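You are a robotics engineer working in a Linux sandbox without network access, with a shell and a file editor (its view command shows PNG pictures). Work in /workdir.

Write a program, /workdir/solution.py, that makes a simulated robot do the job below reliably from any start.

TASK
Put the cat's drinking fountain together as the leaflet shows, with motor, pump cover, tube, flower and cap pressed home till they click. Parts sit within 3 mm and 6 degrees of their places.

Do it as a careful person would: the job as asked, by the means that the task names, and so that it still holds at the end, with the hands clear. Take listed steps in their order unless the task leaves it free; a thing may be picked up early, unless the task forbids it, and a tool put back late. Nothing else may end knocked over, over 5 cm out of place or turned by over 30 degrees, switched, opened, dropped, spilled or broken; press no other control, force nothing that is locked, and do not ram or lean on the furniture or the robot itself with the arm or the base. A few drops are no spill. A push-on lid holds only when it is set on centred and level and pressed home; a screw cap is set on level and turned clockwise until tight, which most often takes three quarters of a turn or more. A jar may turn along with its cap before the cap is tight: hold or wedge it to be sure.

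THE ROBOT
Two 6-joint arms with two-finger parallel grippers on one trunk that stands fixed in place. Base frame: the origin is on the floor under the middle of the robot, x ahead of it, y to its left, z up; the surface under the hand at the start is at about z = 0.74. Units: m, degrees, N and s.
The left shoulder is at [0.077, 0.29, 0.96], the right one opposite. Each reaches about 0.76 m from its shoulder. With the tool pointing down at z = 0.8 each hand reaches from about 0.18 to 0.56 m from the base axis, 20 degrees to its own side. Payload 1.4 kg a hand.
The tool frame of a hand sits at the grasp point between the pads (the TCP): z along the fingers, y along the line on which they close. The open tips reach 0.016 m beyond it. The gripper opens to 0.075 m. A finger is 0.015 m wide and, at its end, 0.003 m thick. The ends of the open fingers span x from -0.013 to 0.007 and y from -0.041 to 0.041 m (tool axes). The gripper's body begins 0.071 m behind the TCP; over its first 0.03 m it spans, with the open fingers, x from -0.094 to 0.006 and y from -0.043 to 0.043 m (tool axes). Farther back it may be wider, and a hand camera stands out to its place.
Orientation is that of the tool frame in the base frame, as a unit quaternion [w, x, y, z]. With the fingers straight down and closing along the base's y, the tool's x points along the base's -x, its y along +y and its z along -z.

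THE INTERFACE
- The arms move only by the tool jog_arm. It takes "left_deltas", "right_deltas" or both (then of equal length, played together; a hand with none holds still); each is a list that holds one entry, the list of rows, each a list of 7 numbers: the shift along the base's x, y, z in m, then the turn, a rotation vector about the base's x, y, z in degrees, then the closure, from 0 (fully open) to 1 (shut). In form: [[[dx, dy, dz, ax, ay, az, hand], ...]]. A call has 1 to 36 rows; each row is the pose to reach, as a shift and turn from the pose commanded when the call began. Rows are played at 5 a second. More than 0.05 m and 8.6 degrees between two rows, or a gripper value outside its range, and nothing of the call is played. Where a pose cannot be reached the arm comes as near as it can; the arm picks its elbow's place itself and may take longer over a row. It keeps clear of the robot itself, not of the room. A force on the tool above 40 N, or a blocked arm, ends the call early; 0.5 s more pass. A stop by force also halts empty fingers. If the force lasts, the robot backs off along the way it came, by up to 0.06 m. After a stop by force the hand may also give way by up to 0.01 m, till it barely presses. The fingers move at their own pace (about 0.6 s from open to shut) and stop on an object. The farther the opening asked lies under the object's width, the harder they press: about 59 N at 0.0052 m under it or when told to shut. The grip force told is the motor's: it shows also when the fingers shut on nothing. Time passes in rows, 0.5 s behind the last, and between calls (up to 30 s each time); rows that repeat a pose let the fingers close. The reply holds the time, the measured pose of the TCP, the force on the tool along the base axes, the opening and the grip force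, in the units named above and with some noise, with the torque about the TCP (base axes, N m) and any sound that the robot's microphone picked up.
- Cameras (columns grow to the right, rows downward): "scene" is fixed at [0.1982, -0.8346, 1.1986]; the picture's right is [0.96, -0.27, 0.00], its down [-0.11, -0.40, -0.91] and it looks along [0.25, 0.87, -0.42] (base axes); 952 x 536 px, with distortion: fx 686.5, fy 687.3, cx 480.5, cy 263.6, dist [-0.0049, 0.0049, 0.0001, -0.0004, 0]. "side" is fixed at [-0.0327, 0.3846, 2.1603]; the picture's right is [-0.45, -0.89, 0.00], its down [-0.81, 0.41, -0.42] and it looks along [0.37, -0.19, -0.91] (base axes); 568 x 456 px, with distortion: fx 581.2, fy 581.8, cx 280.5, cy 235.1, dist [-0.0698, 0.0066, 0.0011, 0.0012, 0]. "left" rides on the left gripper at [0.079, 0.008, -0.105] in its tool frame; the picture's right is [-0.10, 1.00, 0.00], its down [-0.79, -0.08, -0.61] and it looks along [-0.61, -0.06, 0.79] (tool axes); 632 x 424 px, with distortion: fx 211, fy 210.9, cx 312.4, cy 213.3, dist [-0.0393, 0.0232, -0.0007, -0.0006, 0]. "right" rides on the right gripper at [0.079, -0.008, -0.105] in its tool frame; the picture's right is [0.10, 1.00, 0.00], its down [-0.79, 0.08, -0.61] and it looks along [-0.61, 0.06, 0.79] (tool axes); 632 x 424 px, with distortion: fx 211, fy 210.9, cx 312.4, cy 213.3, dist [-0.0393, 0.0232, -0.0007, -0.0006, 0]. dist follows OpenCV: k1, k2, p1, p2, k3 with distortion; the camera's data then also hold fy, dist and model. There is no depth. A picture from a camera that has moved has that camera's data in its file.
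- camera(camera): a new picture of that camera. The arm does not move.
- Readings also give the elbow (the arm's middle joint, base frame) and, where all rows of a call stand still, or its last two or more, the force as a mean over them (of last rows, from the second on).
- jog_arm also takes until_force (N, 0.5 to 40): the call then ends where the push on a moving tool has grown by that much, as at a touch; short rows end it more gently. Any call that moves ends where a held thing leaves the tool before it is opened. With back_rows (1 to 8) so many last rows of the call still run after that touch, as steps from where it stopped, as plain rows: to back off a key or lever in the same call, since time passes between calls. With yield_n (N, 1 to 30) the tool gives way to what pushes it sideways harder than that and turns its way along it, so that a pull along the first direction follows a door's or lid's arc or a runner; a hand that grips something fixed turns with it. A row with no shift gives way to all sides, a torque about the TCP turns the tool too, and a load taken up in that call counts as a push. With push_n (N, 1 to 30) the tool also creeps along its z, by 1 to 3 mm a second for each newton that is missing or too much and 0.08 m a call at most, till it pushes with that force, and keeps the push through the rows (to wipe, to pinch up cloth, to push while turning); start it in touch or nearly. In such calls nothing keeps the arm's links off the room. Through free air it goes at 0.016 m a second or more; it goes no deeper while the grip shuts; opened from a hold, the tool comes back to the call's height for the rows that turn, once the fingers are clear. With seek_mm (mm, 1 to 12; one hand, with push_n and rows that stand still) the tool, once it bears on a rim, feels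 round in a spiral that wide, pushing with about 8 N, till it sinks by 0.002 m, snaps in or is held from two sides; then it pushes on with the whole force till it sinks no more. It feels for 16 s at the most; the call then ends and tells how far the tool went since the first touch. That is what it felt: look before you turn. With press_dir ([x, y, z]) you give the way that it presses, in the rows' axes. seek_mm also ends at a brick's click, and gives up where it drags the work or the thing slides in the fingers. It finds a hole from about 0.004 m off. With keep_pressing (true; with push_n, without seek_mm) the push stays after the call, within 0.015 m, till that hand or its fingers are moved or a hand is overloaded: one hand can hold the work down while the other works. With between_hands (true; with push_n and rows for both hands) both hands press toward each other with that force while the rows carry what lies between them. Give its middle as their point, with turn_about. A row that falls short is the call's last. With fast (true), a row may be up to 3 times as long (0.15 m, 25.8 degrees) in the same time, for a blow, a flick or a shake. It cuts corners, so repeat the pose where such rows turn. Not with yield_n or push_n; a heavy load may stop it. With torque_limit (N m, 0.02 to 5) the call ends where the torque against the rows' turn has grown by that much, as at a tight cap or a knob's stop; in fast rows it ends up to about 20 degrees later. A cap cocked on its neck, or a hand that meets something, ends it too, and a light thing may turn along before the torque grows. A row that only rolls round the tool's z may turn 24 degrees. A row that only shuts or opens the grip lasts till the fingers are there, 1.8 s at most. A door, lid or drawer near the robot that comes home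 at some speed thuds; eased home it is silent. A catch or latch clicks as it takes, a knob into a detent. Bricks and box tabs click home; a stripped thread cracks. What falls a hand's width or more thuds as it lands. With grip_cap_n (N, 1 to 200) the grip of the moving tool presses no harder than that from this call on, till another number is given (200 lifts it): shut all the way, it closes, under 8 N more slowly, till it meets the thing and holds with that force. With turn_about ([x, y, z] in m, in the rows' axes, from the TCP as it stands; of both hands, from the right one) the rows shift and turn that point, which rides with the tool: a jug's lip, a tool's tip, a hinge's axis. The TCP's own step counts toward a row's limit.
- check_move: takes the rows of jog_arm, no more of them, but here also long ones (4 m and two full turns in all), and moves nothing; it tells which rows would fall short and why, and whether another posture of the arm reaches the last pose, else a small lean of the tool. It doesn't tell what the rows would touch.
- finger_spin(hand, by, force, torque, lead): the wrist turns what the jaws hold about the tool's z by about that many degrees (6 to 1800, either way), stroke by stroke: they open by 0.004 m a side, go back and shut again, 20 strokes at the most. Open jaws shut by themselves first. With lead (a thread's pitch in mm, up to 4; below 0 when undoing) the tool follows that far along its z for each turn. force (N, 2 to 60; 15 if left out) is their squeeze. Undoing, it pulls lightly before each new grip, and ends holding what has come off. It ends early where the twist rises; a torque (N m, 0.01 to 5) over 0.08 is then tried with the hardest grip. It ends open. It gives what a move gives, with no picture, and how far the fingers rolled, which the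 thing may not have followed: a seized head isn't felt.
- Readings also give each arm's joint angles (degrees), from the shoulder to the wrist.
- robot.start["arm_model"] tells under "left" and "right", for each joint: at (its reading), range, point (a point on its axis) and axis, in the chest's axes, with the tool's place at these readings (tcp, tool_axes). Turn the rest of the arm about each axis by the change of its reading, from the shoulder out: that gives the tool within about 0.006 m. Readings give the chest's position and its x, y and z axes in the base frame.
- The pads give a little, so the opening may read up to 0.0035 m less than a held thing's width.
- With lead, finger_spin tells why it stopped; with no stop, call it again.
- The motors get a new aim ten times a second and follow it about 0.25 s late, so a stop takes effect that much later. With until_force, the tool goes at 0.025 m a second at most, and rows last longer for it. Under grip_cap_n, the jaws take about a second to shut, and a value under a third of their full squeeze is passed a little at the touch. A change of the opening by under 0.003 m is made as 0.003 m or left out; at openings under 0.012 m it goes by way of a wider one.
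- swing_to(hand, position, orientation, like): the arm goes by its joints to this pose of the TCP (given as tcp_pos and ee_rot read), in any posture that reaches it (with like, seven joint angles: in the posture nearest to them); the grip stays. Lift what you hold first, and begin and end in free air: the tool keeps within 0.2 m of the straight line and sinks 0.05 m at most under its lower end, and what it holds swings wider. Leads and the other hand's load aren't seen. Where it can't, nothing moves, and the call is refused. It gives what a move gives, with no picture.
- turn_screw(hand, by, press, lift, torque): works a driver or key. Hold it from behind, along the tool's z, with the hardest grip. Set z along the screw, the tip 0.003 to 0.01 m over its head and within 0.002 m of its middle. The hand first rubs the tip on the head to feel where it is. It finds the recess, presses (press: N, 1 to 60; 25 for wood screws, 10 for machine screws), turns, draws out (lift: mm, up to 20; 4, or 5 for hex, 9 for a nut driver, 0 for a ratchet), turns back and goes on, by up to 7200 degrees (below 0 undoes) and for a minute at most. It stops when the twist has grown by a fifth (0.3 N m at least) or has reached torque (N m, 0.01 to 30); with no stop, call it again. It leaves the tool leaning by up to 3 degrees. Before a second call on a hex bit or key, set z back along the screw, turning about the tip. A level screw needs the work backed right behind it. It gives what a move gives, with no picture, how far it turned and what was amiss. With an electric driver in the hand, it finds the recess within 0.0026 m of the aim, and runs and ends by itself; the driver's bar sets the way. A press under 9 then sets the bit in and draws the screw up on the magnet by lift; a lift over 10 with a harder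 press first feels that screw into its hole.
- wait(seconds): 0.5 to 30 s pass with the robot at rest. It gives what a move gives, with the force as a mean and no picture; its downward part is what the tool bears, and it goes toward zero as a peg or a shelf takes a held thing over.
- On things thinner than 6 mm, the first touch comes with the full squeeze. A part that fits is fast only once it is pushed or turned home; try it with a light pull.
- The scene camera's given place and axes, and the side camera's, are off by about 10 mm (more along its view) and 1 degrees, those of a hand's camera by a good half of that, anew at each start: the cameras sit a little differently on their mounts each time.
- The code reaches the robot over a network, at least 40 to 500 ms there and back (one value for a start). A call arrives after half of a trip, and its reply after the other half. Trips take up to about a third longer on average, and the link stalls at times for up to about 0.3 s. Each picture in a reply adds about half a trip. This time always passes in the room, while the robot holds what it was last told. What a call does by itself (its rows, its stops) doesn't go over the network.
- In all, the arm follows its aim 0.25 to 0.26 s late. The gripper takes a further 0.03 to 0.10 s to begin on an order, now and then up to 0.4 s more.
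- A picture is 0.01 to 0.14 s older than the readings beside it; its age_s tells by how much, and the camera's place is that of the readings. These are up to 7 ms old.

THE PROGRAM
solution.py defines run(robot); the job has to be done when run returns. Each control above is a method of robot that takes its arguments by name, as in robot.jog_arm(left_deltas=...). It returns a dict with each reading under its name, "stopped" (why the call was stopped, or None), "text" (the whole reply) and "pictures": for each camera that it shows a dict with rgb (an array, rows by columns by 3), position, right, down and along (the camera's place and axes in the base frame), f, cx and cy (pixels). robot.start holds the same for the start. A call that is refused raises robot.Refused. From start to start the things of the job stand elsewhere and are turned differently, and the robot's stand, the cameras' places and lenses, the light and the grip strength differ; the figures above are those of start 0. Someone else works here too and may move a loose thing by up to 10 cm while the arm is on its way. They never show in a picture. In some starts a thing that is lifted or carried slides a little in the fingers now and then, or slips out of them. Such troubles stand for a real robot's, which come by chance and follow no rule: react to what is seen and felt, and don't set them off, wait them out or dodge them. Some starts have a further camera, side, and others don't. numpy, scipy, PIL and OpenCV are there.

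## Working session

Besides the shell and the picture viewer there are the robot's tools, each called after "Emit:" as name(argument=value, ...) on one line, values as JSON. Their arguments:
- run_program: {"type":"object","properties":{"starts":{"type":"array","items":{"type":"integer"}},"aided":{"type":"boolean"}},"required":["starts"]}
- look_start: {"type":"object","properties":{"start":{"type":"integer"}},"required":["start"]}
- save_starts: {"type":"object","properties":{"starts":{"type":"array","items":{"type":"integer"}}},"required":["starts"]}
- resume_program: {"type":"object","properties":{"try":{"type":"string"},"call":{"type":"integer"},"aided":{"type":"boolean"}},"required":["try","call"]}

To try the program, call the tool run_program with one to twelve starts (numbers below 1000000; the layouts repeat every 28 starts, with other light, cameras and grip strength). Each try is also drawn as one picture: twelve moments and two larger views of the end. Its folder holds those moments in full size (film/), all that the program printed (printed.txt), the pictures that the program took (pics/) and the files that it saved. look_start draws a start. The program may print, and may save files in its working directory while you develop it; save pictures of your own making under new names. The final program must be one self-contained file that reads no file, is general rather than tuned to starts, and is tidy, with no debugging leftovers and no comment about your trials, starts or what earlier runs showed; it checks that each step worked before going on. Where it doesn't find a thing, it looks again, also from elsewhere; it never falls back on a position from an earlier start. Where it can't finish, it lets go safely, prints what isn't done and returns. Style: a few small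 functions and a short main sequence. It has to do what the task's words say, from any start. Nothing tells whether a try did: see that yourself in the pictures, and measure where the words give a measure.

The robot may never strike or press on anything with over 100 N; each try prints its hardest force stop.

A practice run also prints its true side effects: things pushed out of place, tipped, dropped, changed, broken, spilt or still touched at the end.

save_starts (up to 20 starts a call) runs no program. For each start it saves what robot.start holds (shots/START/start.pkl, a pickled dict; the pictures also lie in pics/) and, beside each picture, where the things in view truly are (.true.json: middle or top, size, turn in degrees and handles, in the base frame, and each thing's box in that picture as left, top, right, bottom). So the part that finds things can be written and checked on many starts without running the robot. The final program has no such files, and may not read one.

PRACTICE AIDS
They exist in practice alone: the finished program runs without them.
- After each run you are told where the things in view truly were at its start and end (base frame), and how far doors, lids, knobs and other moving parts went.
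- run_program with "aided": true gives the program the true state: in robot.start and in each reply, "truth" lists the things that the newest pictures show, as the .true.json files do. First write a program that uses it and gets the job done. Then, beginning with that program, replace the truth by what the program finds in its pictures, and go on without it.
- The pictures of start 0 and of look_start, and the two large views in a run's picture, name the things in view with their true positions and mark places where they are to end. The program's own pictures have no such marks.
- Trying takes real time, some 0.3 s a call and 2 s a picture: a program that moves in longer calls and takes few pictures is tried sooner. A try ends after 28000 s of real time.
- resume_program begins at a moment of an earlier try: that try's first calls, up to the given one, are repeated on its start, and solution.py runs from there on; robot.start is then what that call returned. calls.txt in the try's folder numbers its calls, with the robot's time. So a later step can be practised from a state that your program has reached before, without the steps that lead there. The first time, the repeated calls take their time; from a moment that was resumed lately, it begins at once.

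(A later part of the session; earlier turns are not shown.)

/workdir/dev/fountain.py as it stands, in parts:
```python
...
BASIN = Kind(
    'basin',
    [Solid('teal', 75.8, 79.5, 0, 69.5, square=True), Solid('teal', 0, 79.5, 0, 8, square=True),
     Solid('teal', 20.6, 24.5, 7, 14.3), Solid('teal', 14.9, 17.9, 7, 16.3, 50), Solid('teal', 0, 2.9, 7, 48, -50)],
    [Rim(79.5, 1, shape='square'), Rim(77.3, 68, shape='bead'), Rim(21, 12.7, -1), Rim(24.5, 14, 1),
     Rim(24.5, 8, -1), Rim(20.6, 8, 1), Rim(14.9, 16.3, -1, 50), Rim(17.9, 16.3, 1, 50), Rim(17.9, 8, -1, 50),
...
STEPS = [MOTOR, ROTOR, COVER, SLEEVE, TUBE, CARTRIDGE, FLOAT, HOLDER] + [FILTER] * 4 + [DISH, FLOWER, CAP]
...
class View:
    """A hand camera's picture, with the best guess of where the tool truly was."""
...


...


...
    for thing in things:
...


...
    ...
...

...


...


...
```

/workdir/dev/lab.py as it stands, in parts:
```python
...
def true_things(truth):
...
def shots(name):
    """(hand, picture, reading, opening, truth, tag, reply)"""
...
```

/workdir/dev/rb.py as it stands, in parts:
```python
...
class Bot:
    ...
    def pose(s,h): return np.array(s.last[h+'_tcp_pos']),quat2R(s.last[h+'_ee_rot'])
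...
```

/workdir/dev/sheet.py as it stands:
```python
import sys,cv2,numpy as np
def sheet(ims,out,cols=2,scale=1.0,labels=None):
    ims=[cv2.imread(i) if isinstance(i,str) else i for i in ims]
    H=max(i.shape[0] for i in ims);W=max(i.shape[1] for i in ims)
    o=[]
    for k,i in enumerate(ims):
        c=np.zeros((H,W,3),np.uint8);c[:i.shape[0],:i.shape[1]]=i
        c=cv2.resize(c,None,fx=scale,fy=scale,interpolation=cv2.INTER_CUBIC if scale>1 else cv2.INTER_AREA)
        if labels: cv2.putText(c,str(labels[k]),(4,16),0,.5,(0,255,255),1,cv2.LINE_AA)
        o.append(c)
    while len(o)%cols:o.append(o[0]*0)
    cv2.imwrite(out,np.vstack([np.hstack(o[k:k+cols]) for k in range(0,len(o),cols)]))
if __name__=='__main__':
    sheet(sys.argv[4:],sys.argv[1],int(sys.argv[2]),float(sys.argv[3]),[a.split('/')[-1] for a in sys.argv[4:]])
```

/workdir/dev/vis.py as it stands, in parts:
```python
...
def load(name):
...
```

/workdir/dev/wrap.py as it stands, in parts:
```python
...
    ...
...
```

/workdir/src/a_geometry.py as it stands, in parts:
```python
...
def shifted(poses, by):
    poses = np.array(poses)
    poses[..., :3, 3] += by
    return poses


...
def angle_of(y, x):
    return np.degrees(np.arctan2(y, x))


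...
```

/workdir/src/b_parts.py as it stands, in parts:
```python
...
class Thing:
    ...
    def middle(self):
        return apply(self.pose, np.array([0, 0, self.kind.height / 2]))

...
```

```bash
        out = spread(solid._replace(x=0, y=0), points)
        points[:, :2] *= (np.clip(out, solid.inner, solid.outer) / (out + 1e-9))[:, None]
        skin = (out > solid.outer - spacing) | (out >= solid.inner - spacing) & np.isin(points[:, 2], up[[0, -1]])
        pieces.append(points[skin] + [solid.x, solid.y, 0])
    return np.concatenate(pieces)


def cells_of(points):
    index = np.floor((points[..., :2] - GRID[0, 0, :2]) / FINE + 1).astype(int)
    return np.clip(index[..., 0], 0, 2 * len(GRID) - 1), np.clip(index[..., 1], 0, 2 * len(GRID[0]) - 1)


def disc(radius):
    return cv2.getStructuringElement(cv2.MORPH_ELLIPSE, (2 * round(radius / FINE) + 1,) * 2)


def height_map(things):
    heights = np.zeros((2 * len(GRID), 2 * len(GRID[0])), np.float32)
    for thing in things:
        points = apply(thing.pose, skin_points(thing.kind, 1.4))
        np.maximum.at(heights, cells_of(points), np.float32(points[:, 2] - TABLE))
    return heights


def table_map(views, things):
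    """Where the table is: the bare wood that the views show, and the things that stand on it."""
    wood = np.max([bare_wood(view, shades(view)) for view in views], 0)
    wood = np.kron(cv2.blur(wood, (3, 3)), np.ones((2, 2))) > .6
    table = cv2.morphologyEx(np.uint8(wood | (cv2.dilate(height_map(things), disc(8)) > 0)), cv2.MORPH_CLOSE, disc(22))
    patches, _ = ndimage.label(ndimage.binary_fill_holes(cv2.morphologyEx(table, cv2.MORPH_OPEN, disc(14))))
    return patches == np.bincount(patches[patches > 0], minlength=2).argmax()


def room_map(table):
    """The heights of what may stand round the table: all behind and beside it is taken for a wall."""
    before = np.cumsum(table[::-1], 0)[::-1] > 0
    heights = np.float32(np.clip(8 * (FINE * ndimage.distance_transform_edt(~before) - 6), 0, 600))
    bench = int((BENCH_EDGE - GRID[0, 0, 0]) / FINE)
    heights[:bench] = np.maximum(heights[:bench], BENCH_HEIGHT)
    return heights


class Ground:
    """The heights over the table of what a hand has to keep clear of."""

    def __init__(self, things, room):
        self.heights, self.room = height_map(things), room
        self.grown = {margin: cv2.dilate(self.heights, disc(margin)) for margin in (2, 6, 12, 24)}

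    def crowding(self, points):
        """A cost for each set of points: the higher, the nearer they come to something."""
        cells, above = cells_of(points), points[..., 2] - TABLE
        limits = ((self.grown[2], 1, 25), (self.grown[6], 2, 1), (self.grown[12], 3, .3), (self.room, -9, 2))
        return sum(weight * np.sqrt((heights[cells] + spare > above).sum(-1)) for heights, spare, weight in limits)

    def lift(self, points):
        """How far each set of points has to rise to pass well over everything."""
        needed = np.maximum(self.grown[24][cells_of(points)] + 20, 55)
        return np.maximum((needed + TABLE - points[..., 2]).max(-1), 0)
E
cat > src/h_world.py <<'E'


# ---------------------------------------------------------------- what is known of the workplace

class Workplace:
    """The arms, the table and the parts on it, kept up to date with each picture."""

    def __init__(self, robot):
        self.arms = [Arm(robot, 'left'), Arm(robot, 'right')]
        self.fountain = []          # the basin, then the parts that sit in it
        self.loose = []
        self.seen = []              # the things that the last picture showed where they are taken to be
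        self.table = height_map([]) > 0
        self.room = height_map([])

    @property
    def things(self):
        return self.fountain + self.loose

    @property
    def basin(self):
        return self.fountain[0]

    def ground(self, without=None):
        return Ground([thing for thing in self.things if thing is not without], self.room)

    def look(self, arm):
        view = arm.view()
        if arm.held:
            self.match_held(view)
        self.match(view)
        if arm.held:
            arm.held.pose = arm.tool @ arm.grip
        return view

    def match_held(self, view):
        """Finds how the held part lies in the fingers."""
        arm, thing = view.arm, view.arm.held
        frame, closing = view.tool @ shift(z=PAD), view.tool[:3, 1]
        axis = unit(np.cross(np.cross(closing, (view.tool @ arm.grip)[:3, 2]), closing))
        frame[:3, :3] = np.c_[np.cross(closing, axis), closing, axis]
        best = -1, None
        for doubt in ((1.4, .5, 1.4, .7, 2, 2), (4, 1, 4, 2, 8, 6)):
            thing.pose = view.tool @ arm.grip
            share = fit(view, [Body([thing], frame, doubt)], self.things)[thing].share
            if share > best[0] + .05:
                best = share, thing.pose
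            if share > .7:
                break
        arm.held_share, thing.pose = best
        arm.grip = inv(view.tool) @ thing.pose

    def match(self, view):
        """Finds where the tool is among the things, and looks for those that are not in their places."""
        groups = [self.fountain] + [[thing] for thing in self.loose
                                    if thing is not view.arm.held and norm(thing.middle - view.eye) < 450]
        tool, poses, doubt = view.tool, [thing.pose for thing in self.things], view.arm.doubt(view.reading)
        groups, missed, self.seen = [group for group in groups if group], [], []
        while groups:
            matches = fit(view, [on_table(group[0], 2.5, spin=1.5)._replace(things=group) for group in groups], self.things, doubt)
            counts = [sum(matches[thing].count for thing in group) for group in groups]
            shares = [sum(np.prod(matches[thing]) for thing in group) / max(count, 1) for group, count in zip(groups, counts)]
            self.shares = {group[0]: (count, share) for group, count, share in zip(groups, counts, shares)}
            poor = [count > 0 and share < .45 for count, share in zip(counts, shares)]
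            if not any(poor):
                self.seen = [thing for group, count in zip(groups, counts) if count >= 12 for thing in group]
                view.arm.learn(view.reading, view.tool)
                break
            missed += [group for group, count, bad in zip(groups, counts, poor) if bad and count >= 20]
            groups = [group for group, bad in zip(groups, poor) if not bad]
            view.tool = tool
            for thing, pose in zip(self.things, poses):
                thing.pose = pose
        for group in missed:
            self.follow(view, group)

    def follow(self, view, group):
        """Looks for a thing that someone may have moved."""
        thing = group[0]
        found = [sighting for sighting in sightings(view, [(thing.kind, thing.lying)])
                 if sighting.quality > .45 and norm(sighting.thing.middle - thing.middle) < 130]
        for best, *_ in choose(found, [thing.kind], taken=[other for other in self.things if other not in group]):
            motion = settled(best) @ inv(thing.pose)
            for member in group:
                member.pose = motion @ member.pose

    def missing(self):
        kinds = [BASIN] + STEPS
        for thing in self.things:
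            kinds.remove(thing.kind)
        return kinds

    def take_in(self, found):
        """Adds the missing things that the sightings show."""
        for best, *_ in choose(found, self.missing(), taken=self.things):
            (self.fountain if best.thing.kind is BASIN else self.loose).append(Thing(best.thing.kind, settled(best)))
E
python - <<'E'
f='/workdir/src/f_survey.py';s=open(f).read()
s=s[:s.index('def settled')]+'''def settled(sighting):
    """The pose of a sighted thing, put exactly to rest on the table."""
    thing = sighting.thing
    axis = thing.pose[:3, 2 if thing.lying else 0]
    spot = spot_of(sighting, sighting.view.arm.error)
    return shift(*spot) @ turn('z', angle_of(axis[1], axis[0])) @ resting(thing.kind, thing.lying)
'''
open(f,'w').write(s)
E
cat > src/i_plan.py <<'E'


# ---------------------------------------------------------------- planning

HOP = 3.0       # the cost of setting a part down on the way and gripping it anew
TAKE, LEAVE = 16, 10    # how much wider than a part the fingers open to take it, and to leave it in its seat


def grasp_at(kind, lean):
    """The tool's pose in a part's frame when it holds the part with this lean."""
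    tip = 5 * np.cos(np.radians(lean)) + 6 * abs(np.sin(np.radians(lean)))
    return shift(z=kind.grip + tip) @ pointing(0, lean) @ shift(z=-PAD)


def grasps_for(kind):
    leans = range(0 if kind.square else -50, 51, 5)
    return np.array([turn('z', spin) @ grasp_at(kind, lean) for lean in leans for spin in range(0, 90 if kind.square else 1, 15)])


def spins_for(kind):
    """The turns about its axis that leave a part as it is."""
    return turn('z', np.arange(0, 360, 90 if kind.square else 15))


def strain(arm, tools, ground, opening, rise, seat=False):
    """How awkward the tool's poses are to come down to from rise mm higher; endless where they cannot be had."""
    cost = np.full(tools.shape[:-2], np.inf)
    fine = (abs(tools[..., 2, 1]) < .15) & (tools[..., 2, 2] < -.55)
    leeway = np.minimum(arm.leeway(tools[fine]), arm.leeway(raised(tools[fine], rise)))
    fine[fine] = leeway > 0
    tools, leeway = tools[fine], leeway[leeway > 0]
    lean, wrist = angle_of(-tools[:, 2, 0], -tools[:, 2, 2]), arm.joints_for(tools)[:, 4:] - [90, 0]
    cost[fine] = (ground.crowding(apply(np.float32(tools), np.float32(hand_points(min(opening, WIDEST)))))
                  + ((lean - 8) / (20 if seat else 45)) ** 2 + ((wrist / [60, 140]) ** 2).sum(1)
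                  + 2 * np.maximum(1 - leeway / 25, 0) ** 2)
    return np.where(cost < 25, cost, np.inf)


def strain_at(arm, kind, places, grasps, ground, seat):
    """The same for each place, each grasp of a part there and each spin."""
    tools = places[:, None, None] @ spins_for(kind) @ grasps[:, None]
    if seat:
        return strain(arm, tools, ground, kind.width + LEAVE, max(kind.mouth + 12, 85) - kind.home, seat)
    return strain(arm, tools, ground, kind.width + TAKE, 20)


def free_places(work, kind, ground, barred=False):
    """Poses in which a part can stand on the table, clear of its edge and of all else."""
    free = (cv2.erode(np.uint8(work.table), disc(16)) > 0) & (ground.grown[12] == 0) & ~np.asarray(barred)
    spots = GRID[::7, ::7].reshape(-1, 3)
    spots = spots[free[cells_of(spots)] & (np.min([norm(spots - arm.base, axis=1) for arm in work.arms], 0) < 650)]
    turns = turn('z', np.arange(0, 90 if kind.square else 1, 15))
    places = np.array([shift(*spot) @ turns for spot in spots]).reshape(-1, 4, 4)
    places = places[free[cells_of(apply(places, skin_points(kind, 10)))].all(-1)]
    return places[np.argsort(norm(places[:, :3, 3] - work.basin.middle, axis=1))[:150]]


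def free_seats(work, kind):
    """The seats for a part that are still empty, in the basin's frame."""
    seats = [shift(x, y, kind.home) for x, y in kind.seats]
    taken = [(inv(work.basin.pose) @ thing.pose)[:3, 3] for thing in work.fountain if thing.kind is kind]
    return np.array([seat for seat in seats if all(norm(seat[:3, 3] - spot) > 10 for spot in taken)])


Move = namedtuple('Move', 'arm grasp place is_seat')


def next_move(work, thing, barred=None):
    """The first move on the easiest way for a part to its seat, or else out of a barred area.

    The way may lead over places on the table where the part is gripped anew or by the other hand.
    """
    kind, ground, grasps = thing.kind, work.ground(thing), grasps_for(thing.kind)

    def costs(places, seat=False):
        return np.stack([strain_at(arm, kind, places, grasps, ground, seat) for arm in work.arms], 1)

    here = costs(thing.pose[None])[0]
    if barred is None:
        goals = free_seats(work, kind)
        at_goals = costs(work.basin.pose @ goals, True).min(-1)
    else:
        goals = free_places(work, kind, ground, barred)
        at_goals = costs(goals).min(-1)
        at_goals += at_goals.min((1, 2), keepdims=True, initial=np.inf)
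    onward = direct = at_goals.min(0, initial=np.inf)
    if (here.min(-1) + direct).min() >= here.min() + direct.min() + HOP:
        stops = free_places(work, kind, ground)
        at_stops = costs(stops).min(-1)
        for _ in range(2):
            via = at_stops + (at_stops + onward).min((1, 2), keepdims=True, initial=np.inf) + HOP
            onward = np.minimum(direct, via.min(0, initial=np.inf))
    total = here + onward[..., None]
    if np.isinf(total.min()):
        return None
    hand, grasp, spin = np.unravel_index(total.argmin(), total.shape)
    arrives = direct[hand, grasp] <= onward[hand, grasp]
    place = goals[at_goals[:, hand, grasp].argmin()] if arrives else stops[via[:, hand, grasp].argmin()]
    return Move(work.arms[hand], spins_for(kind)[spin] @ grasps[grasp], place, arrives and barred is None)


def spun_to_suit(work, arm, places, seat=False):
    """Which of the places suits the part as it lies in the fingers, and turned how."""
    kind = arm.held.kind
    cost = strain_at(arm, kind, places, inv(arm.grip)[None], work.ground(arm.held), seat)[:, 0]
    if np.isinf(cost.min(initial=np.inf)):
        raise Trouble(f'the {kind.name} lies badly in the fingers')
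    place, spin = np.unravel_index(cost.argmin(), cost.shape)
    return places[place] @ spins_for(kind)[spin]


def swept(basin, by):
    """The part of the table that the basin passes over when it is shifted, with a margin."""
    corners = apply(basin.pose, lattice([-94, 94], [-94, 94], [0]))
    return outline_mask(height_map([]).shape, [np.c_[cells_of(np.r_[corners, corners + by])[::-1]]]) > 0


def in_the_way(work, area):
    return [thing for thing in work.loose if area[cells_of(apply(thing.pose, skin_points(thing.kind, 10)))].any()]


def basin_shift(work):
    """The shift of the basin that brings it well within reach and disturbs the fewest parts."""
    def cost(by):
        left, right = (norm((work.basin.middle + by - arm.base - arm.error[6:])[:2]) for arm in work.arms)
        reach = (.12 * max(min(left, right) - 510, 0) + np.interp(left, (510, 545, 590), (0, 1.5, 6))
                 + np.interp(right, (530, 570, 610), (0, 1.5, 6)))
        if not by.any():
            return reach
        if not work.table[cells_of(apply(shifted(work.basin.pose, by), lattice([-88, 88], [-88, 88], [0])))].all():
            return np.inf
        return reach + 1.5 + norm(by) / 70 + sum(1 + 5 * thing.kind.square for thing in in_the_way(work, swept(work.basin, by)))

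    return min(lattice(np.arange(-150, 1, 10.0), np.arange(-120, 121, 15.0), [0]), key=cost)


def wall_grasp(work, by):
    """The arm and the grasp of the basin's wall with which it is best shifted."""
    grasps = np.array([turn('z', wall) @ shift(along, side * 77.6) @ grasp_at(BASIN, lean) for wall in range(0, 360, 90)
                       for side in (-1, 1) for along in range(-45, 46, 15) for lean in range(0, 41, 5)])
    tools, ground = work.basin.pose @ grasps, work.ground(work.basin)
    cost = np.array([strain(arm, tools, ground, 30, 35) + strain(arm, shifted(tools, by), ground, 30, 35) for arm in work.arms])
    if np.isinf(cost.min()):
        raise Trouble('the basin is out of reach')
    hand, grasp = np.unravel_index(cost.argmin(), cost.shape)
    return work.arms[hand], grasps[grasp]
E
cat > src/j_act.py <<'E'


# ---------------------------------------------------------------- moving about

# Poses from which a hand looks at the table: bearing outward, distance from the arm's base, height, lean.
PARKING = (25, 270, 970, 0)
FIRST_TOUR = [PARKING, (-5, 310, 950, 5), (-35, 340, 950, 5), (-30, 490, 970, 22), (-3, 490, 970, 22), (22, 470, 970, 22)]
SECOND_TOUR = [(10, 520, 930, 25), (-15, 520, 930, 25), (-40, 500, 950, 22), (-22, 400, 940, 10), (10, 400, 920, 10),
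               (15, 230, 930, -5), (-40, 250, 930, -5)]


def lookout(arm, bearing, distance, height, lean):
    return shift(*arm.base[:2]) @ turn('z', arm.side * bearing) @ shift(distance, 0, height) @ pointing(0, lean)


def travel(work, arm, goal):
    """Rises clear of everything and goes to above the goal, swinging where the arm is drawn in."""
    ends = np.array([arm.tool, goal])
    joints = arm.joints_for(arm.within_reach(ends))
    far = norm((ends[:, :3, 3] - arm.base)[:, :2], axis=1).argmax()
    via = np.r_[joints[far, 0], joints[1 - far, 1:4], joints[far, 4:]]
    joints = along_line(np.array([joints[0], via, joints[1]]) * [2, 1.5, 1, 1, 1, 1], 7) / [2, 1.5, 1, 1, 1, 1]
    way = shifted(arm.tool_at(joints + arm.error[:6]), arm.error[6:])
    ground, points = work.ground(arm.held), hand_points(WIDEST)
    if arm.held:
        points = np.r_[points, apply(arm.grip, skin_points(arm.held.kind, 10))]
    for _ in range(2):
        heights = way[:, 2, 3] + ground.lift(apply(way, points))
        way[:, 2, 3] = np.minimum(np.maximum.accumulate(heights), np.maximum.accumulate(heights[::-1])[::-1])
        way = arm.within_reach(way)
    arm.parked = False
    arm.move([way[0], way[0], *way])


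def park(work, arm):
    if not arm.parked:
        travel(work, arm, lookout(arm, *PARKING))
        arm.parked = True


def go(work, arm, goal):
    """Goes to above the goal, with the other arm out of the way."""
    park(work, work.arms[arm is work.arms[0]])
    travel(work, arm, goal)


def tour(work, lookouts):
    """Yields a view from each of the lookouts of both arms."""
    for arm in work.arms:
        for spot in lookouts:
            go(work, arm, lookout(arm, *spot))
            yield arm.view()


def sought(work):
    return [(kind, kind is TUBE) for kind in dict.fromkeys(work.missing())]


def survey(work):
    """Finds the table and the parts on it."""
    views = list(tour(work, FIRST_TOUR))
    calibrate(work.arms, views)
    for view in views:
        view.tool = view.arm.truly(view.reading)
    work.take_in([sighting for view in views for sighting in sightings(view, sought(work))])
    for view in views:
        view.tool = view.arm.truly(view.reading)
        work.match(view)
    work.table = table_map(views, work.things)
    work.room = room_map(work.table)
    search(work)


def search(work):
    """Looks from other places for the parts that are missing."""
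    found, views = [], tour(work, SECOND_TOUR + FIRST_TOUR)
    while work.missing() and (view := next(views, None)):
        work.match(view)
        found += sightings(view, sought(work))
        work.take_in(found)


# ---------------------------------------------------------------- taking and leaving parts

def close_in(work, arm, thing, grasp, opening):
    """Brings the open fingers round a thing, looking on the way down."""
    start = thing.middle
    go(work, arm, raised(thing.pose @ grasp, 30))
    arm.set_fingers(opening)
    work.look(arm)
    for gap, within in ((25, 2.5), (0, 1)):
        if norm(thing.middle - start) > 15:
            raise Moved(f'the {thing.kind.name} has been moved')
        arm.steer(arm.within_reach(raised(thing.pose @ grasp, gap)[None])[0], within)
        work.look(arm)
        if gap and thing not in work.seen:
            raise Lost(f'the {thing.kind.name} is not where it was')
    arm.steer(thing.pose @ grasp, 1.2)


def pick(work, arm, thing, grasp):
    kind = thing.kind
    close_in(work, arm, thing, grasp, kind.width + TAKE)
    grip = inv(arm.tool) @ thing.pose
    arm.set_fingers(0, grip_cap_n=60 if kind.clicks else 45 if kind.square else 25)
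    if abs(arm.width - kind.width + 1.5) > 4:
        raise Trouble(f'the fingers did not close on the {kind.name}')
    arm.held, arm.grip = thing, shifted(grip, [0, -apply(grip, np.array([0, 0, kind.grip + 7]))[1], 0])
    arm.move(arm.within_reach(raised(arm.tool, 20)[None]), 8)
    look_holding(work, arm)


def look_holding(work, arm):
    """Looks, and makes sure that the part is still in the fingers."""
    if arm.width < arm.held.kind.width - 6:
        raise Trouble(f'the {arm.held.kind.name} slipped out')
    return work.look(arm)


def release(work, arm, opening):
    """Lets go of the part and draws the fingers up off it."""
    arm.set_fingers(opening)
    thing, arm.held = arm.held, None
    arm.move(arm.within_reach(raised(arm.tool, thing.kind.height - thing.kind.grip + 12)[None]), 8)


def put_down(work, arm, places):
    """Stands the held part on the best of the places on the table."""
    thing, place = arm.held, spun_to_suit(work, arm, places)
    go(work, arm, raised(place, 25) @ inv(arm.grip))
    for gap in (25, 6):
        look_holding(work, arm)
        arm.steer(raised(place, gap) @ inv(arm.grip), 2)
    look_holding(work, arm)
    arm.steer(raised(place, 3) @ inv(arm.grip))
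    sink(arm, place[2, 3], 3)
    thing.pose = shifted(place, ((arm.tool @ arm.grip)[:3, 3] - place[:3, 3]) * [1, 1, 0])
    unload(arm)
    release(work, arm, thing.kind.width + TAKE)
    work.look(arm)


def foot_height(arm):
    return (arm.tool @ arm.grip)[2, 3]


def sink(arm, level, force):
    """Lowers the held part till it bears on something; near the level with this force. Tells how far above it is then."""
    free = min(arm.push, 2)
    while (gap := foot_height(arm) - level) > -2 - force / 5 and not (arm.clicked and gap < 4):
        if arm.push - free > (force if gap < 4 else 9):
            break
        arm.nudge([0, 0, -np.clip(gap / 2, 2.5, 7)], 3)
    return gap


def unload(arm):
    """Takes the push off the hand."""
    for _ in range(3):
        if arm.push < 4:
            break
        arm.nudge([0, 0, arm.push / 2.2], 4)


def line_up(work, arm, seat):
    """Holds the part just over its seat's mouth."""
    kind = arm.held.kind

    def over(gap):
        return work.basin.pose @ raised(seat, kind.mouth - kind.home + gap) @ inv(arm.grip)

    go(work, arm, over(15))
    for gap, within in ((max(15, 82 - kind.mouth), 2.5), (12, 1.2), (4, .7), (3, .6), (3, .6), (3, .6)):
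        look_holding(work, arm)
        if gap == 3 and norm(step_between(arm.tool, over(gap))[:2]) < .6:
            break
        arm.steer(arm.within_reach(over(gap)[None])[0], within)


def insert(work, arm, seat):
    """Lowers the held part into its seat, presses it home and lets go."""
    thing, kind = arm.held, arm.held.kind
    seat = inv(work.basin.pose) @ spun_to_suit(work, arm, work.basin.pose @ seat[None], True)
    arm.clicked = False
    for _ in range(4):
        line_up(work, arm, seat)
        gap = sink(arm, TABLE + kind.home, 34 if kind.clicks else 8)
        unload(arm)
        if arm.clicked if kind.clicks else gap < 2:
            break
    else:
        raise Trouble(f'the {kind.name} does not go home')
    thing.pose = work.basin.pose @ seat
    work.loose.remove(thing)
    work.fountain.append(thing)
    release(work, arm, kind.width + LEAVE)
    work.look(arm)
E
cat > src/k_main.py <<'E'


# ---------------------------------------------------------------- the job

def carry(work, thing, barred=None):
    """Makes the next move with a part on its way to its seat, or out of a barred area."""
    move = next_move(work, thing, barred)
    if move is None:
        raise Trouble(f'the {thing.kind.name} is out of reach')
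    try:
        pick(work, move.arm, thing, move.grasp)
    except Lost:
        work.loose.remove(thing)
        raise
    if move.is_seat:
        insert(work, move.arm, move.place)
    else:
        put_down(work, move.arm, move.place[None])


def slide_basin(work, by):
    arm, grasp = wall_grasp(work, by)
    close_in(work, arm, work.basin, grasp, 30)
    arm.set_fingers(0, grip_cap_n=40)
    start = arm.tool
    arm.nudge(by, 8)
    work.basin.pose = shifted(work.basin.pose, (arm.tool - start)[:3, 3] * [1, 1, 0])
    arm.set_fingers(24)
    arm.nudge([0, 0, 35])
    work.look(arm)


def set_basin(work):
    """Slides the basin to where the hands reach well into it, moving parts aside first."""
    by = basin_shift(work)
    if by.any():
        area = swept(work.basin, by)
        for _ in range(12):
            things = in_the_way(work, area)
            if not things:
                break
            carry(work, things[0], cv2.dilate(np.uint8(area), disc(14)) > 0)
        slide_basin(work, by)


def fit_part(work, kind):
    """Brings one part of this kind into its seat."""
    count = len(work.fountain)
    for _ in range(8):
        things = [thing for thing in work.loose if thing.kind is kind]
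        if not things:
            raise Trouble(f'the {kind.name} is nowhere to be seen')
        try:
            carry(work, things[0])
        except Moved:
            continue
        if len(work.fountain) > count:
            return


def run(robot):
    work = Workplace(robot)
    survey(work)
    set_basin(work)
    for kind in STEPS:
        fit_part(work, kind)
    for arm in work.arms:
        park(work, arm)
E
python - <<'E'
f='/workdir/src/a_geometry.py';s=open(f).read()
s=s.replace('''    """A step did not work."""
''','''    """A step did not work."""


class Moved(Trouble):
    """A thing is elsewhere than was planned for."""


class Lost(Trouble):
    """A thing is not to be seen."""
''');open(f,'w').write(s)
E
cat > dev/wrap.py <<'E'
# development wrapper: logs every call for offline replay, and prints errors against the truth
import os,sys,pickle,time,zlib,traceback,functools
os.environ.setdefault('OMP_NUM_THREADS','1');os.environ.setdefault('OPENBLAS_NUM_THREADS','1')
import numpy as np,cv2
cv2.setNumThreads(1)
np.set_printoptions(precision=1,suppress=True,linewidth=200)
NAMES={'fountain basin':'basin','pump motor':'motor','pump rotor':'rotor','pump cover':'pump cover','pump sleeve':'sleeve','riser tube':'tube','mineral cartridge':'cartridge','level float':'float','filter holder':'filter holder','carbon filter':'filter','drinking dish':'dish','flower spout':'flower','bubbler cap':'cap'}
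class End(BaseException): pass
def read(path):
    with open(path,'rb') as f:
        while True:
            try: yield pickle.load(f)
            except EOFError: return
class Proxy:
    def __init__(s,robot,replay=None,upto=None,out='log.pkl'):
        s.r=robot;s.n=0;s.upto=upto;s.old=read(replay) if replay else None
        s.f=open(out,'wb') if out else None;s.truth=[];s.Refused=robot.Refused if robot else RuntimeError
        s.start=next(s.old)[2] if replay else robot.start;s.rec('start',{},s.start)
    def rec(s,name,kw,o):
        if s.f: pickle.dump((name,kw,o),s.f);s.f.flush()
        s.o=o
        if o.get('truth'): s.truth=o['truth']
    def __getattr__(s,name):
        def call(**kw):
            s.n+=1
            if s.old and (s.upto is None or s.n<=s.upto):
                e=next(s.old,None)
                if e is None or e[0]!=name: raise End('replay ends at %d: %s'%(s.n,e and e[0]))
                o=e[2]
            elif s.r is None: raise End('upto')
            else: o=getattr(s.r,name)(**kw)
            s.rec(name,kw,o);return o
        return call
def instrument(F,P,out):
    def say(*a): print('#%d'%P.n,*a,file=out,flush=True)
    def true(t):
        c=[u for u in P.truth if NAMES.get(u['name'])==t.kind.name]
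        return min(c,key=lambda u:np.linalg.norm(1000*np.array(u['centre'])-t.middle)) if c else None
    def terr(t):
        u=true(t);return 1000*np.array(u['centre'])-t.middle if u else np.full(3,np.nan)
    S={}
    def heldinfo(arm):
        w=S.get('w');t=arm.held
        if not(t and w and w.fountain):return ''
        u,b=true(t),true(w.basin)
        if not(u and b):return ''
        est=F.Thing(t.kind,arm.tool@arm.grip)
        d=(1000*(np.array(u['centre'])-b['centre'])-(est.middle-w.basin.middle))
        return 'relerr %s foot %.1f/%.0f tilt %.1f/%d'%(d,est.pose[2,3]-740,1000*u['foot_top_z'][0]-740,np.degrees(np.arccos(min(1,est.pose[2,2]))),u['tilt'])
    mv=F.Arm.move
    def move(arm,*a,**k):
        try: return mv(arm,*a,**k)
        finally:
            ex=[l[:150] for l in arm.reply['text'].split('\n') if not l.startswith(('left_','right_','chest','time_s','stops so','left joints','right joints'))]
            say('   jog',arm.hand[0],sys._getframe(2 if sys._getframe(1).f_code.co_name=='nudge' else 1).f_code.co_name,arm.tool[:3,3],'lag',F.step_between(arm.sent,arm.reading)[:3],'F %.1f w %.1f'%(arm.push,arm.width),heldinfo(arm),*ex)
    F.Arm.move=move
    mt=F.Workplace.match
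    def match(w,view):
        S['w']=w;S['view']=view;t0=view.tool;mt(w,view);a=view.arm
        say('  look',a.hand[0],'corr',F.step_between(t0,view.tool),'held %.2f'%a.held_share if a.held else '',heldinfo(a),' '.join('%s %d/%.0f'%(t.kind.name[-6:][:4],c,100*s) for t,(c,s) in getattr(w,'shares',{}).items() if c>0 and (s<.7 or t.kind is F.BASIN)))
    F.Workplace.match=match
    fo=F.Workplace.follow
    def follow(w,view,group,*a):
        p=group[0].middle;r=fo(w,view,group,*a);say('  follow',group[0].kind.name,p,'->',group[0].middle,'true off',terr(group[0]));return r
    F.Workplace.follow=follow
    def traced(name,after=None):
        fn=getattr(F,name,None)
        if fn is None:return
        def short(a):
            if isinstance(a,F.Thing):return '%s%s'%(a.kind.name,a.middle)
            if isinstance(a,F.Kind):return a.name
            if isinstance(a,F.Arm):return a.hand
            if isinstance(a,np.ndarray):return str(a) if a.size<7 else str(a.reshape(-1,4,4)[0,:3,3]) if a.shape[-2:]==(4,4) else ''
            return '' if isinstance(a,F.Workplace) else str(a)[:60]
        def g(*a,**k):
            say(name.upper(),*map(short,a))
            try:r=fn(*a,**k)
            except F.Trouble as e:
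                if not hasattr(e,'said'):e.said=1;say('TROUBLE',type(e).__name__,e)
                raise
            if after:after(r,*a)
            return r
        setattr(F,name,g)
    def aft_survey(r,w,*a):say(' map',len(w.things),[k.name for k in w.missing()],' '.join('%s%s'%(t.kind.name[-6:],terr(t)[:2].round()) for t in w.things),[a.error for a in w.arms])
    def aft_move(m,w,t,*a):
        if m:
            T=t.pose@m.grasp;say(' plan',m.arm.hand,'lean %.0f r %.0f'%(F.angle_of(-m.grasp[2,0],-m.grasp[2,2]),np.linalg.norm((T[:3,3]-m.arm.base)[:2])),'joints',m.arm.joints_for(T).round(),'to',m.place[:3,3],m.is_seat)
        else: say(' no plan')
    def aft_insert(r,w,*a):
        t=w.fountain[-1];u=true(t);say(' seated',t.kind.name,'off',terr(t)-terr(w.basin),u and (u['foot_top_z'],u['tilt'],u['yaw']),true(w.basin) and true(w.basin)['yaw'])
    traced('survey',aft_survey);traced('next_move',aft_move);traced('insert',aft_insert)
    for n in('search','pick','put_down','slide_basin','line_up','sink','release','recover','drag','press_on','rescue','check_seated'):traced(n)
    return S
def main(robot,replay=None,upto=None):
    import fountain as F
    P=Proxy(robot,replay,upto);out=open('trace.txt','w');instrument(F,P,out);t=time.time()
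    try: F.run(P)
    except Exception: traceback.print_exc(file=out);print(traceback.format_exc().split('\n')[-2])
    out.flush();print('calls',P.n,'real %.0f cpu %.0f'%(time.time()-t,time.process_time()))
E
cat > dev/replay.py <<'E'
from lab import *
import wrap,io
def replay(run,upto=None,out=None):
    """re-runs the program on a logged try; returns (workplace, last view, proxy)"""
    P=wrap.Proxy(None,'/workdir/runs/%s/log.pkl'%run,upto,None);S=wrap.instrument(F,P,out or io.StringIO())
    try: F.run(P)
    except wrap.End as e: print(e)
    except Trouble as e: print('Trouble',e)
    return S.get('w'),S.get('view'),P
E
cat > solution.py <<'E'
import sys
sys.path.insert(0,'/workdir/dev')
import wrap
def run(robot): wrap.main(robot)
E
cd dev; python -c "
from lab import *
import time
t=time.time()
for k in [BASIN]+STEPS[:9]: print(k.name,len(skin_points(k,1.4)),len(skin_points(k,10)))
print(len(hand_points(40)),time.time()-t)
"
```

```text
basin 86338 1674
motor 9896 186
rotor 2880 75
pump cover 7704 163
sleeve 15056 208
tube 7216 113
cartridge 7208 96
float 2984 48
filter holder 61690 1514
filter 9590 170
229 0.05417919158935547
```

```bash
cd /workdir/dev; cat > t10.py <<'E'
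from lab import *
ims=[]
for i in range(12):
    C=pickle.load(open(f'cam{i}.pkl','rb'));S=shots(f's{i}');things=true_things(max((s.truth for s in S),key=len))
    S=[s for h in('left','right') for s in [s for s in S if s.hand==h][1:]]
    V=[View(s.pic,c[1],c[2],s.w) for s,c in zip(S,C)]
    tb=table_map(V,things);room=room_map(tb);h=height_map(things)
    im=np.dstack([np.clip(room,0,255),tb*110,(h>0)*255]).astype(np.uint8)[::-1,::-1]
    ims.append(cv2.resize(im,None,fx=.6,fy=.6,interpolation=cv2.INTER_AREA))
    b=[t for t in things if t.kind is BASIN][0];xs,ys=np.nonzero(tb);j=cells_of(b.middle)[1]
    print(i,b.middle[:2],'table x',120+2*xs[ys==j].min(),120+2*xs[ys==j].max(),'y',-780+2*ys.min(),-780+2*ys.max())
sheet(ims,'../v/a.png',3)
E
python t10.py
```

```text
0 [520.  50.] table x 320 674 y -780 730
1 [591. -98.] table x 364 680 y -780 582
2 [558. -34.] table x 316 646 y -780 628
3 [587.  40.] table x 364 676 y -640 730
4 [589.  -3.] table x 364 680 y -732 678
5 [517.  21.] table x 316 666 y -702 726
6 [512. -69.] table x 320 672 y -780 630
7 [539.  21.] table x 316 628 y -716 678
8 [497.  46.] table x 316 674 y -724 678
9 [553.  16.] table x 318 642 y -728 678
10 [625.  -3.] table x 410 714 y -736 682
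11 [ 572. -105.] table x 364 662 y -780 578
```

View /workdir/v/a.png

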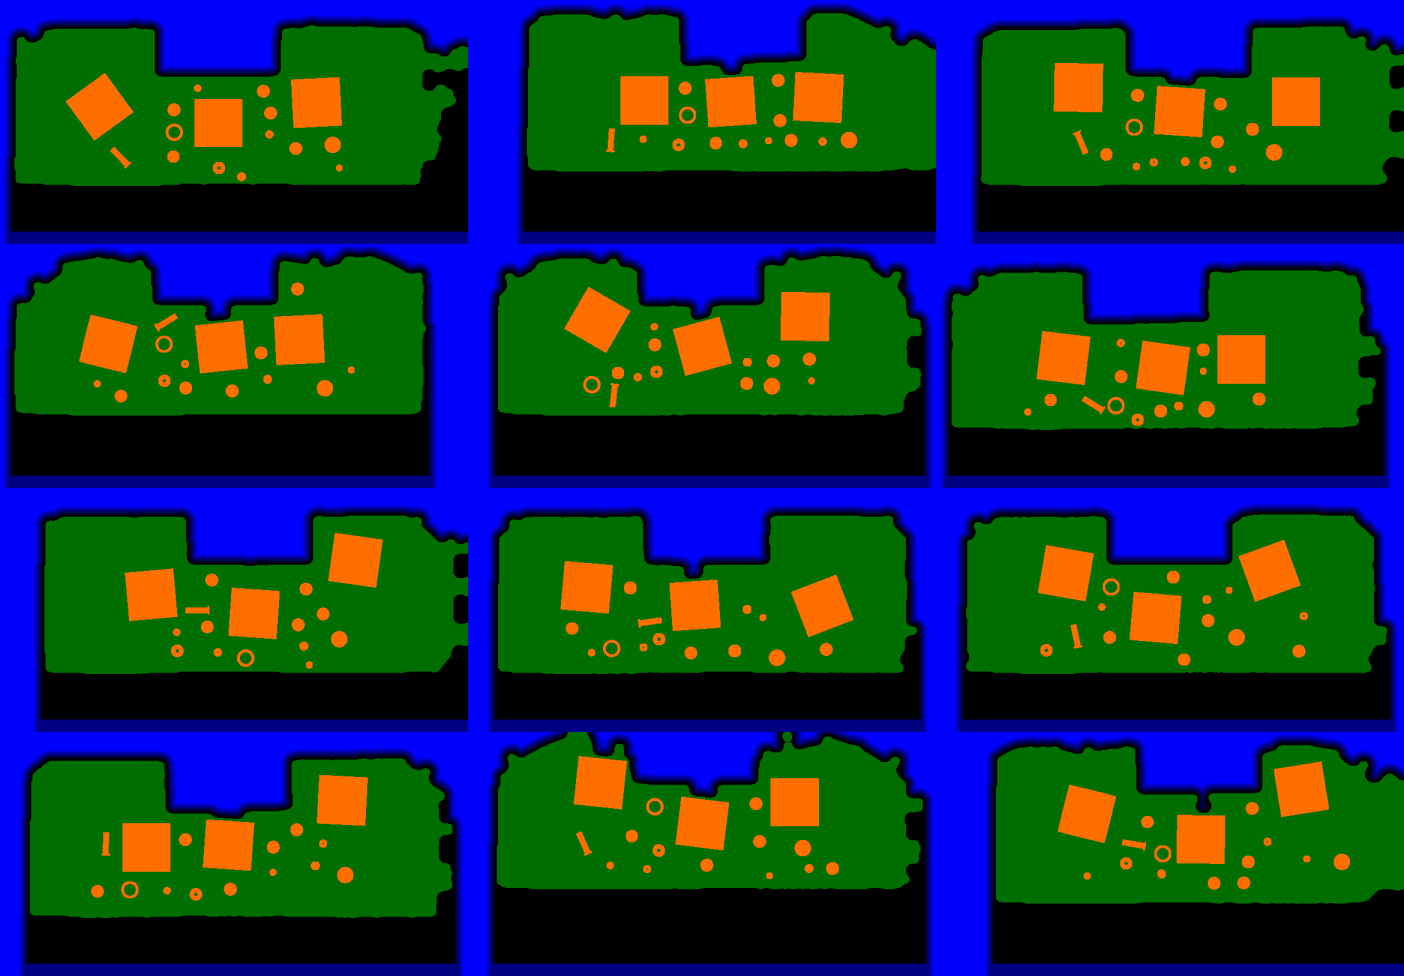

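```bash
cd /workdir/dev; cat > t11.py <<'E'
from lab import *
import time
L=pickle.load(open('../layouts.pkl','rb')) if 0 else None
def world(i):
    import json
    st=pickle.load(open(f'../shots/{i}/start.pkl','rb'));w=Workplace(types.SimpleNamespace(start=st));seen={}
    for f in glob.glob(f'../shots/{i}/pics/*.true.json'):
        for t in json.load(open(f))['things']: seen[t['name'],tuple(t.get('centre',()))]=t
    T=true_things(list(seen.values()));w.fountain=[t for t in T if t.kind is BASIN];w.loose=[t for t in T if t.kind is not BASIN]
    b=w.basin.middle;X,Y=np.meshgrid(np.arange(405*2//2*1+1)*2+119,np.arange(780)*2-781,indexing='ij');X=X[:len(w.table)];Y=Y[:len(w.table)]
    front=min(45*np.floor((b[0]-190-5)/45)+5,min(t.middle[0]-t.kind.radius for t in T)-8)
    w.table=(X>front)&(X<front+520)&(Y<b[1]+680)&~((abs(Y-b[1])<210)&(X>front+335));w.room=room_map(w.table)
    return w
def do(w,t,barred=None):
    o=''
    for _ in range(4):
        m=next_move(w,t,barred)
        if m is None: return o+'FAIL'
        o+='%s%.0f'%(m.arm.hand[0],angle_of(-m.grasp[2,0],-m.grasp[2,2]))
        if m.is_seat: t.pose=w.basin.pose@m.place;w.loose.remove(t);w.fountain.append(t);return o
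        t.pose=m.place
        if barred is not None and t not in in_the_way(w,barred): return o
    return o+'LOOP'
if __name__=='__main__':
  for i in map(int,sys.argv[1:]):
    w=world(i);t0=time.time();by=basin_shift(w);o=[]
    if by.any():
        area=swept(w.basin,by)
        for t in in_the_way(w,area): o.append('(%s %s)'%(t.kind.name[-4:],do(w,t,cv2.dilate(np.uint8(area),disc(14))>0)))
        try: a,g=wall_grasp(w,by)
        except Trouble: o.append('NOSLIDE')
        w.basin.pose=shifted(w.basin.pose,by)
    for k in STEPS:
        ts=[t for t in w.loose if t.kind is k]
        if ts:
            r=do(w,ts[0]);o.append(k.name[-4:]+':'+r)
            if 'FAIL' in r:w.loose.remove(ts[0])
    print(i,'%.0fs'%(time.time()-t0),by[:2],[round(norm((w.basin.middle-a.base)[:2])) for a in w.arms],' '.join(o),flush=True)
E
python t11.py $(seq 0 13) > o1.txt 2>&1 & python t11.py $(seq 14 27) > o2.txt 2>&1; wait; cat o1.txt o2.txt
```

```text
0 2s [-30. -15.] [505, 545] otor:l25 otor:l40 over:l15 eeve:l25 tube:FAIL idge:r15 loat:FAIL lder:l20 lter:r10 lter:r25 lter:r35 lter:l15 dish:r25 ower:r25 cap:r25
1 3s [-130.   60.] [524, 479] (eeve l20) (idge r10) (over r15) otor:l25 otor:l15 over:r10 eeve:l25 tube:FAIL idge:r10 loat:FAIL lder:l20 lter:r10 lter:r10 lter:r30 lter:l35 dish:r20 ower:r15 cap:r15
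2 3s [-80.  45.] [508, 521] (eeve l10) (loat l10) (idge r10) otor:l15 otor:l15 over:l15 eeve:l25 tube:l-45l15 idge:r10 loat:FAIL lder:l25 lter:r20 lter:r15 lter:r15 lter:l30 dish:r25 ower:r20 cap:r20
3 3s [-110.  -15.] [500, 529] (lter l10) otor:l15 otor:l15 over:l15 eeve:l30 tube:FAIL idge:r10 loat:FAIL lder:l20 lter:l10 lter:FAIL lter:r30 lter:l10 dish:r20 ower:r20 cap:r20
4 3s [-110.   15.] [508, 522] otor:l15 otor:l30 over:l15 eeve:l25 tube:l-45l15 idge:r20l10 loat:FAIL lder:l35 lter:r15 lter:r15 lter:l20 lter:r25 dish:r35 ower:r20 cap:r20
5 3s [-20.  15.] [511, 551] (idge r15) otor:l15 otor:l15 over:l15 eeve:l25 tube:FAIL idge:r15 loat:FAIL lder:l20 lter:l0 lter:r10 lter:r25 lter:l30 dish:r25 ower:l20 cap:r25
6 2s [-20.  30.] [549, 505] otor:l20 otor:l20 over:l20 eeve:l25 tube:l-50r15 idge:r10 loat:FAIL lder:l25 lter:r10 lter:r20 lter:r20 lter:l35 dish:r40 ower:r20 cap:r20
7 2s [-60.   0.] [503, 528] (lter r10) otor:l25 otor:l15 over:l15 eeve:l25 tube:FAIL idge:r15 loat:FAIL lder:l20 lter:r10 lter:r15 lter:l25 lter:l20 dish:r20 ower:r20 cap:r20
8 3s [0. 0.] [505, 557] otor:l15 otor:l15 over:l15 eeve:l40 tube:FAIL idge:r35 loat:FAIL lder:l25 lter:r15 lter:r25 lter:FAIL lter:l10 dish:r30 ower:r30 cap:r25
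9 3s [-80. -15.] [510, 511] (lter r10) otor:l15 otor:l15 over:l15 eeve:l25 tube:FAIL idge:r10 loat:FAIL lder:l20 lter:r20 lter:r10 lter:r25 lter:l25 dish:r40 ower:r20 cap:r20
10 3s [-110.   30.] [531, 560] (lter l20) otor:l25 otor:l20 over:l20 eeve:l40 tube:FAIL idge:r20 loat:FAIL lder:FAIL lter:r15 lter:r40 lter:r25 lter:l30 dish:r40 ower:r30 cap:r30
11 5s [-110.   90.] [511, 493] (eeve l25) (idge l10) (lter r15) otor:l15 otor:l15 over:l30 eeve:l25 tube:l-50l15 idge:l10r15 loat:FAIL lder:l35 lter:r35 lter:r5 lter:r15 lter:r20 dish:r50 ower:r15 cap:r15
12 2s [0. 0.] [421, 484] otor:l15 otor:l10 over:l10 eeve:l25 tube:r-45l10 idge:r10 loat:FAIL lder:l25 lter:l10 lter:r10 lter:r35 lter:l0 dish:r30 ower:r15 cap:r25
13 3s [-110.   15.] [520, 411] (otor r10) otor:r10 otor:r10 over:l15 eeve:l25 tube:r-45r10 idge:r10 loat:FAIL lder:l25 lter:r10 lter:r10 lter:r10 lter:l25 dish:r25 ower:r10 cap:r10
14 3s [-100.  -30.] [444, 527] (loat l15) (otor r10) otor:r15 otor:l10 over:l10 eeve:l25 tube:FAIL idge:r10 loat:FAIL lder:l20 lter:r10 lter:r20 lter:r30 lter:l20 dish:r20 ower:r20 cap:r40
15 2s [-100.   15.] [508, 479] (lter r20) otor:l15 otor:l35 over:l15 eeve:l25 tube:r-45r15 idge:r10 loat:FAIL lder:l30 lter:r5 lter:r10 lter:r35 lter:r15 dish:r25 ower:r15 cap:r15
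16 3s [-100.    0.] [510, 540] (over l10) otor:l15 otor:l15 over:l15 eeve:l25 tube:FAIL idge:r10 loat:FAIL lder:l20 lter:r30 lter:r15 lter:r25 lter:l25 dish:r45 ower:l20 cap:r25
17 2s [0. 0.] [533, 508] otor:r15 otor:l20 over:l20 eeve:l20 tube:l-45r15 idge:r10 loat:FAIL lder:l25 lter:r10 lter:r15 lter:r10 lter:l25 dish:r25 ower:r20 cap:r20
18 3s [-110.   15.] [516, 423] (lter r5) (otor r10) otor:r10 otor:r10 over:l15 eeve:l20 tube:l-45r10 idge:r10 loat:FAIL lder:l25 lter:r25 lter:r25 lter:r15 lter:r25 dish:r35 ower:r10 cap:r10
19 2s [0. 0.] [439, 547] otor:l10 otor:l10 over:l10 eeve:l25 tube:l-45l10 idge:l20 loat:FAIL lder:l25 lter:r10 lter:r30 lter:r35 lter:l10 dish:r25 ower:r25 cap:r25
20 4s [-130.    0.] [461, 540] (otor l10) (idge r10) (lter l10) otor:l10 otor:l10 over:l10 eeve:l25 tube:FAIL idge:r15 loat:FAIL lder:l35 lter:l5 lter:r25 lter:r30 lter:l5 dish:r30 ower:r25 cap:r25
21 4s [-120. -105.] [632, 517] (idge r10) (lter r10) (lter l10) otor:l10r15 otor:l40 over:l40 eeve:l40 tube:l-50r20 idge:r20 loat:FAIL lder:l40 lter:r10 lter:r50r10 lter:l40 lter:r25 dish:r45 ower:r20 cap:r20
22 2s [-40.   0.] [509, 535] otor:r20 otor:l35 over:l15 eeve:l25 tube:l-50l15 idge:r25 loat:FAIL lder:l25 lter:r10 lter:r20 lter:r40 lter:l20 dish:r25 ower:r25 cap:r25
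23 3s [-100.   30.] [506, 460] (ower l10) otor:l15 otor:r10 over:l15 eeve:l25 tube:FAIL idge:r35r10 loat:FAIL lder:l25 lter:r10 lter:r25 lter:r20 lter:l30 dish:r15 ower:l20 cap:r15
24 2s [-100.    0.] [545, 471] (ower l10) otor:l20 otor:l20 over:l20 eeve:l25 tube:l-45r15 idge:r10 loat:FAIL lder:l40 lter:r10 lter:r25 lter:r5 lter:l35 dish:r35 ower:l25 cap:r15
25 3s [-90.   0.] [534, 481] (idge r10) otor:r10 otor:l20 over:l20 eeve:l25 tube:FAIL idge:r10 loat:FAIL lder:l20 lter:r5 lter:r10 lter:l20 lter:l30 dish:r15 ower:r15 cap:r15
26 3s [-120.   45.] [520, 579] (otor l10) (eeve l10) (tube FAIL) otor:l15 otor:l15 over:l15 eeve:l25 tube:FAIL idge:r40 loat:FAIL lder:l30 lter:r15 lter:r30 lter:r30 lter:l40 dish:r30 ower:r30 cap:r30
27 4s [0. 0.] [451, 665] otor:l20 otor:l10 over:l10 eeve:l25 tube:l-50l10 idge:l20 loat:FAIL lder:l25 lter:r10l5 lter:l15 lter:l30 lter:l20 dish:r15l5 ower:l30 cap:l15
```

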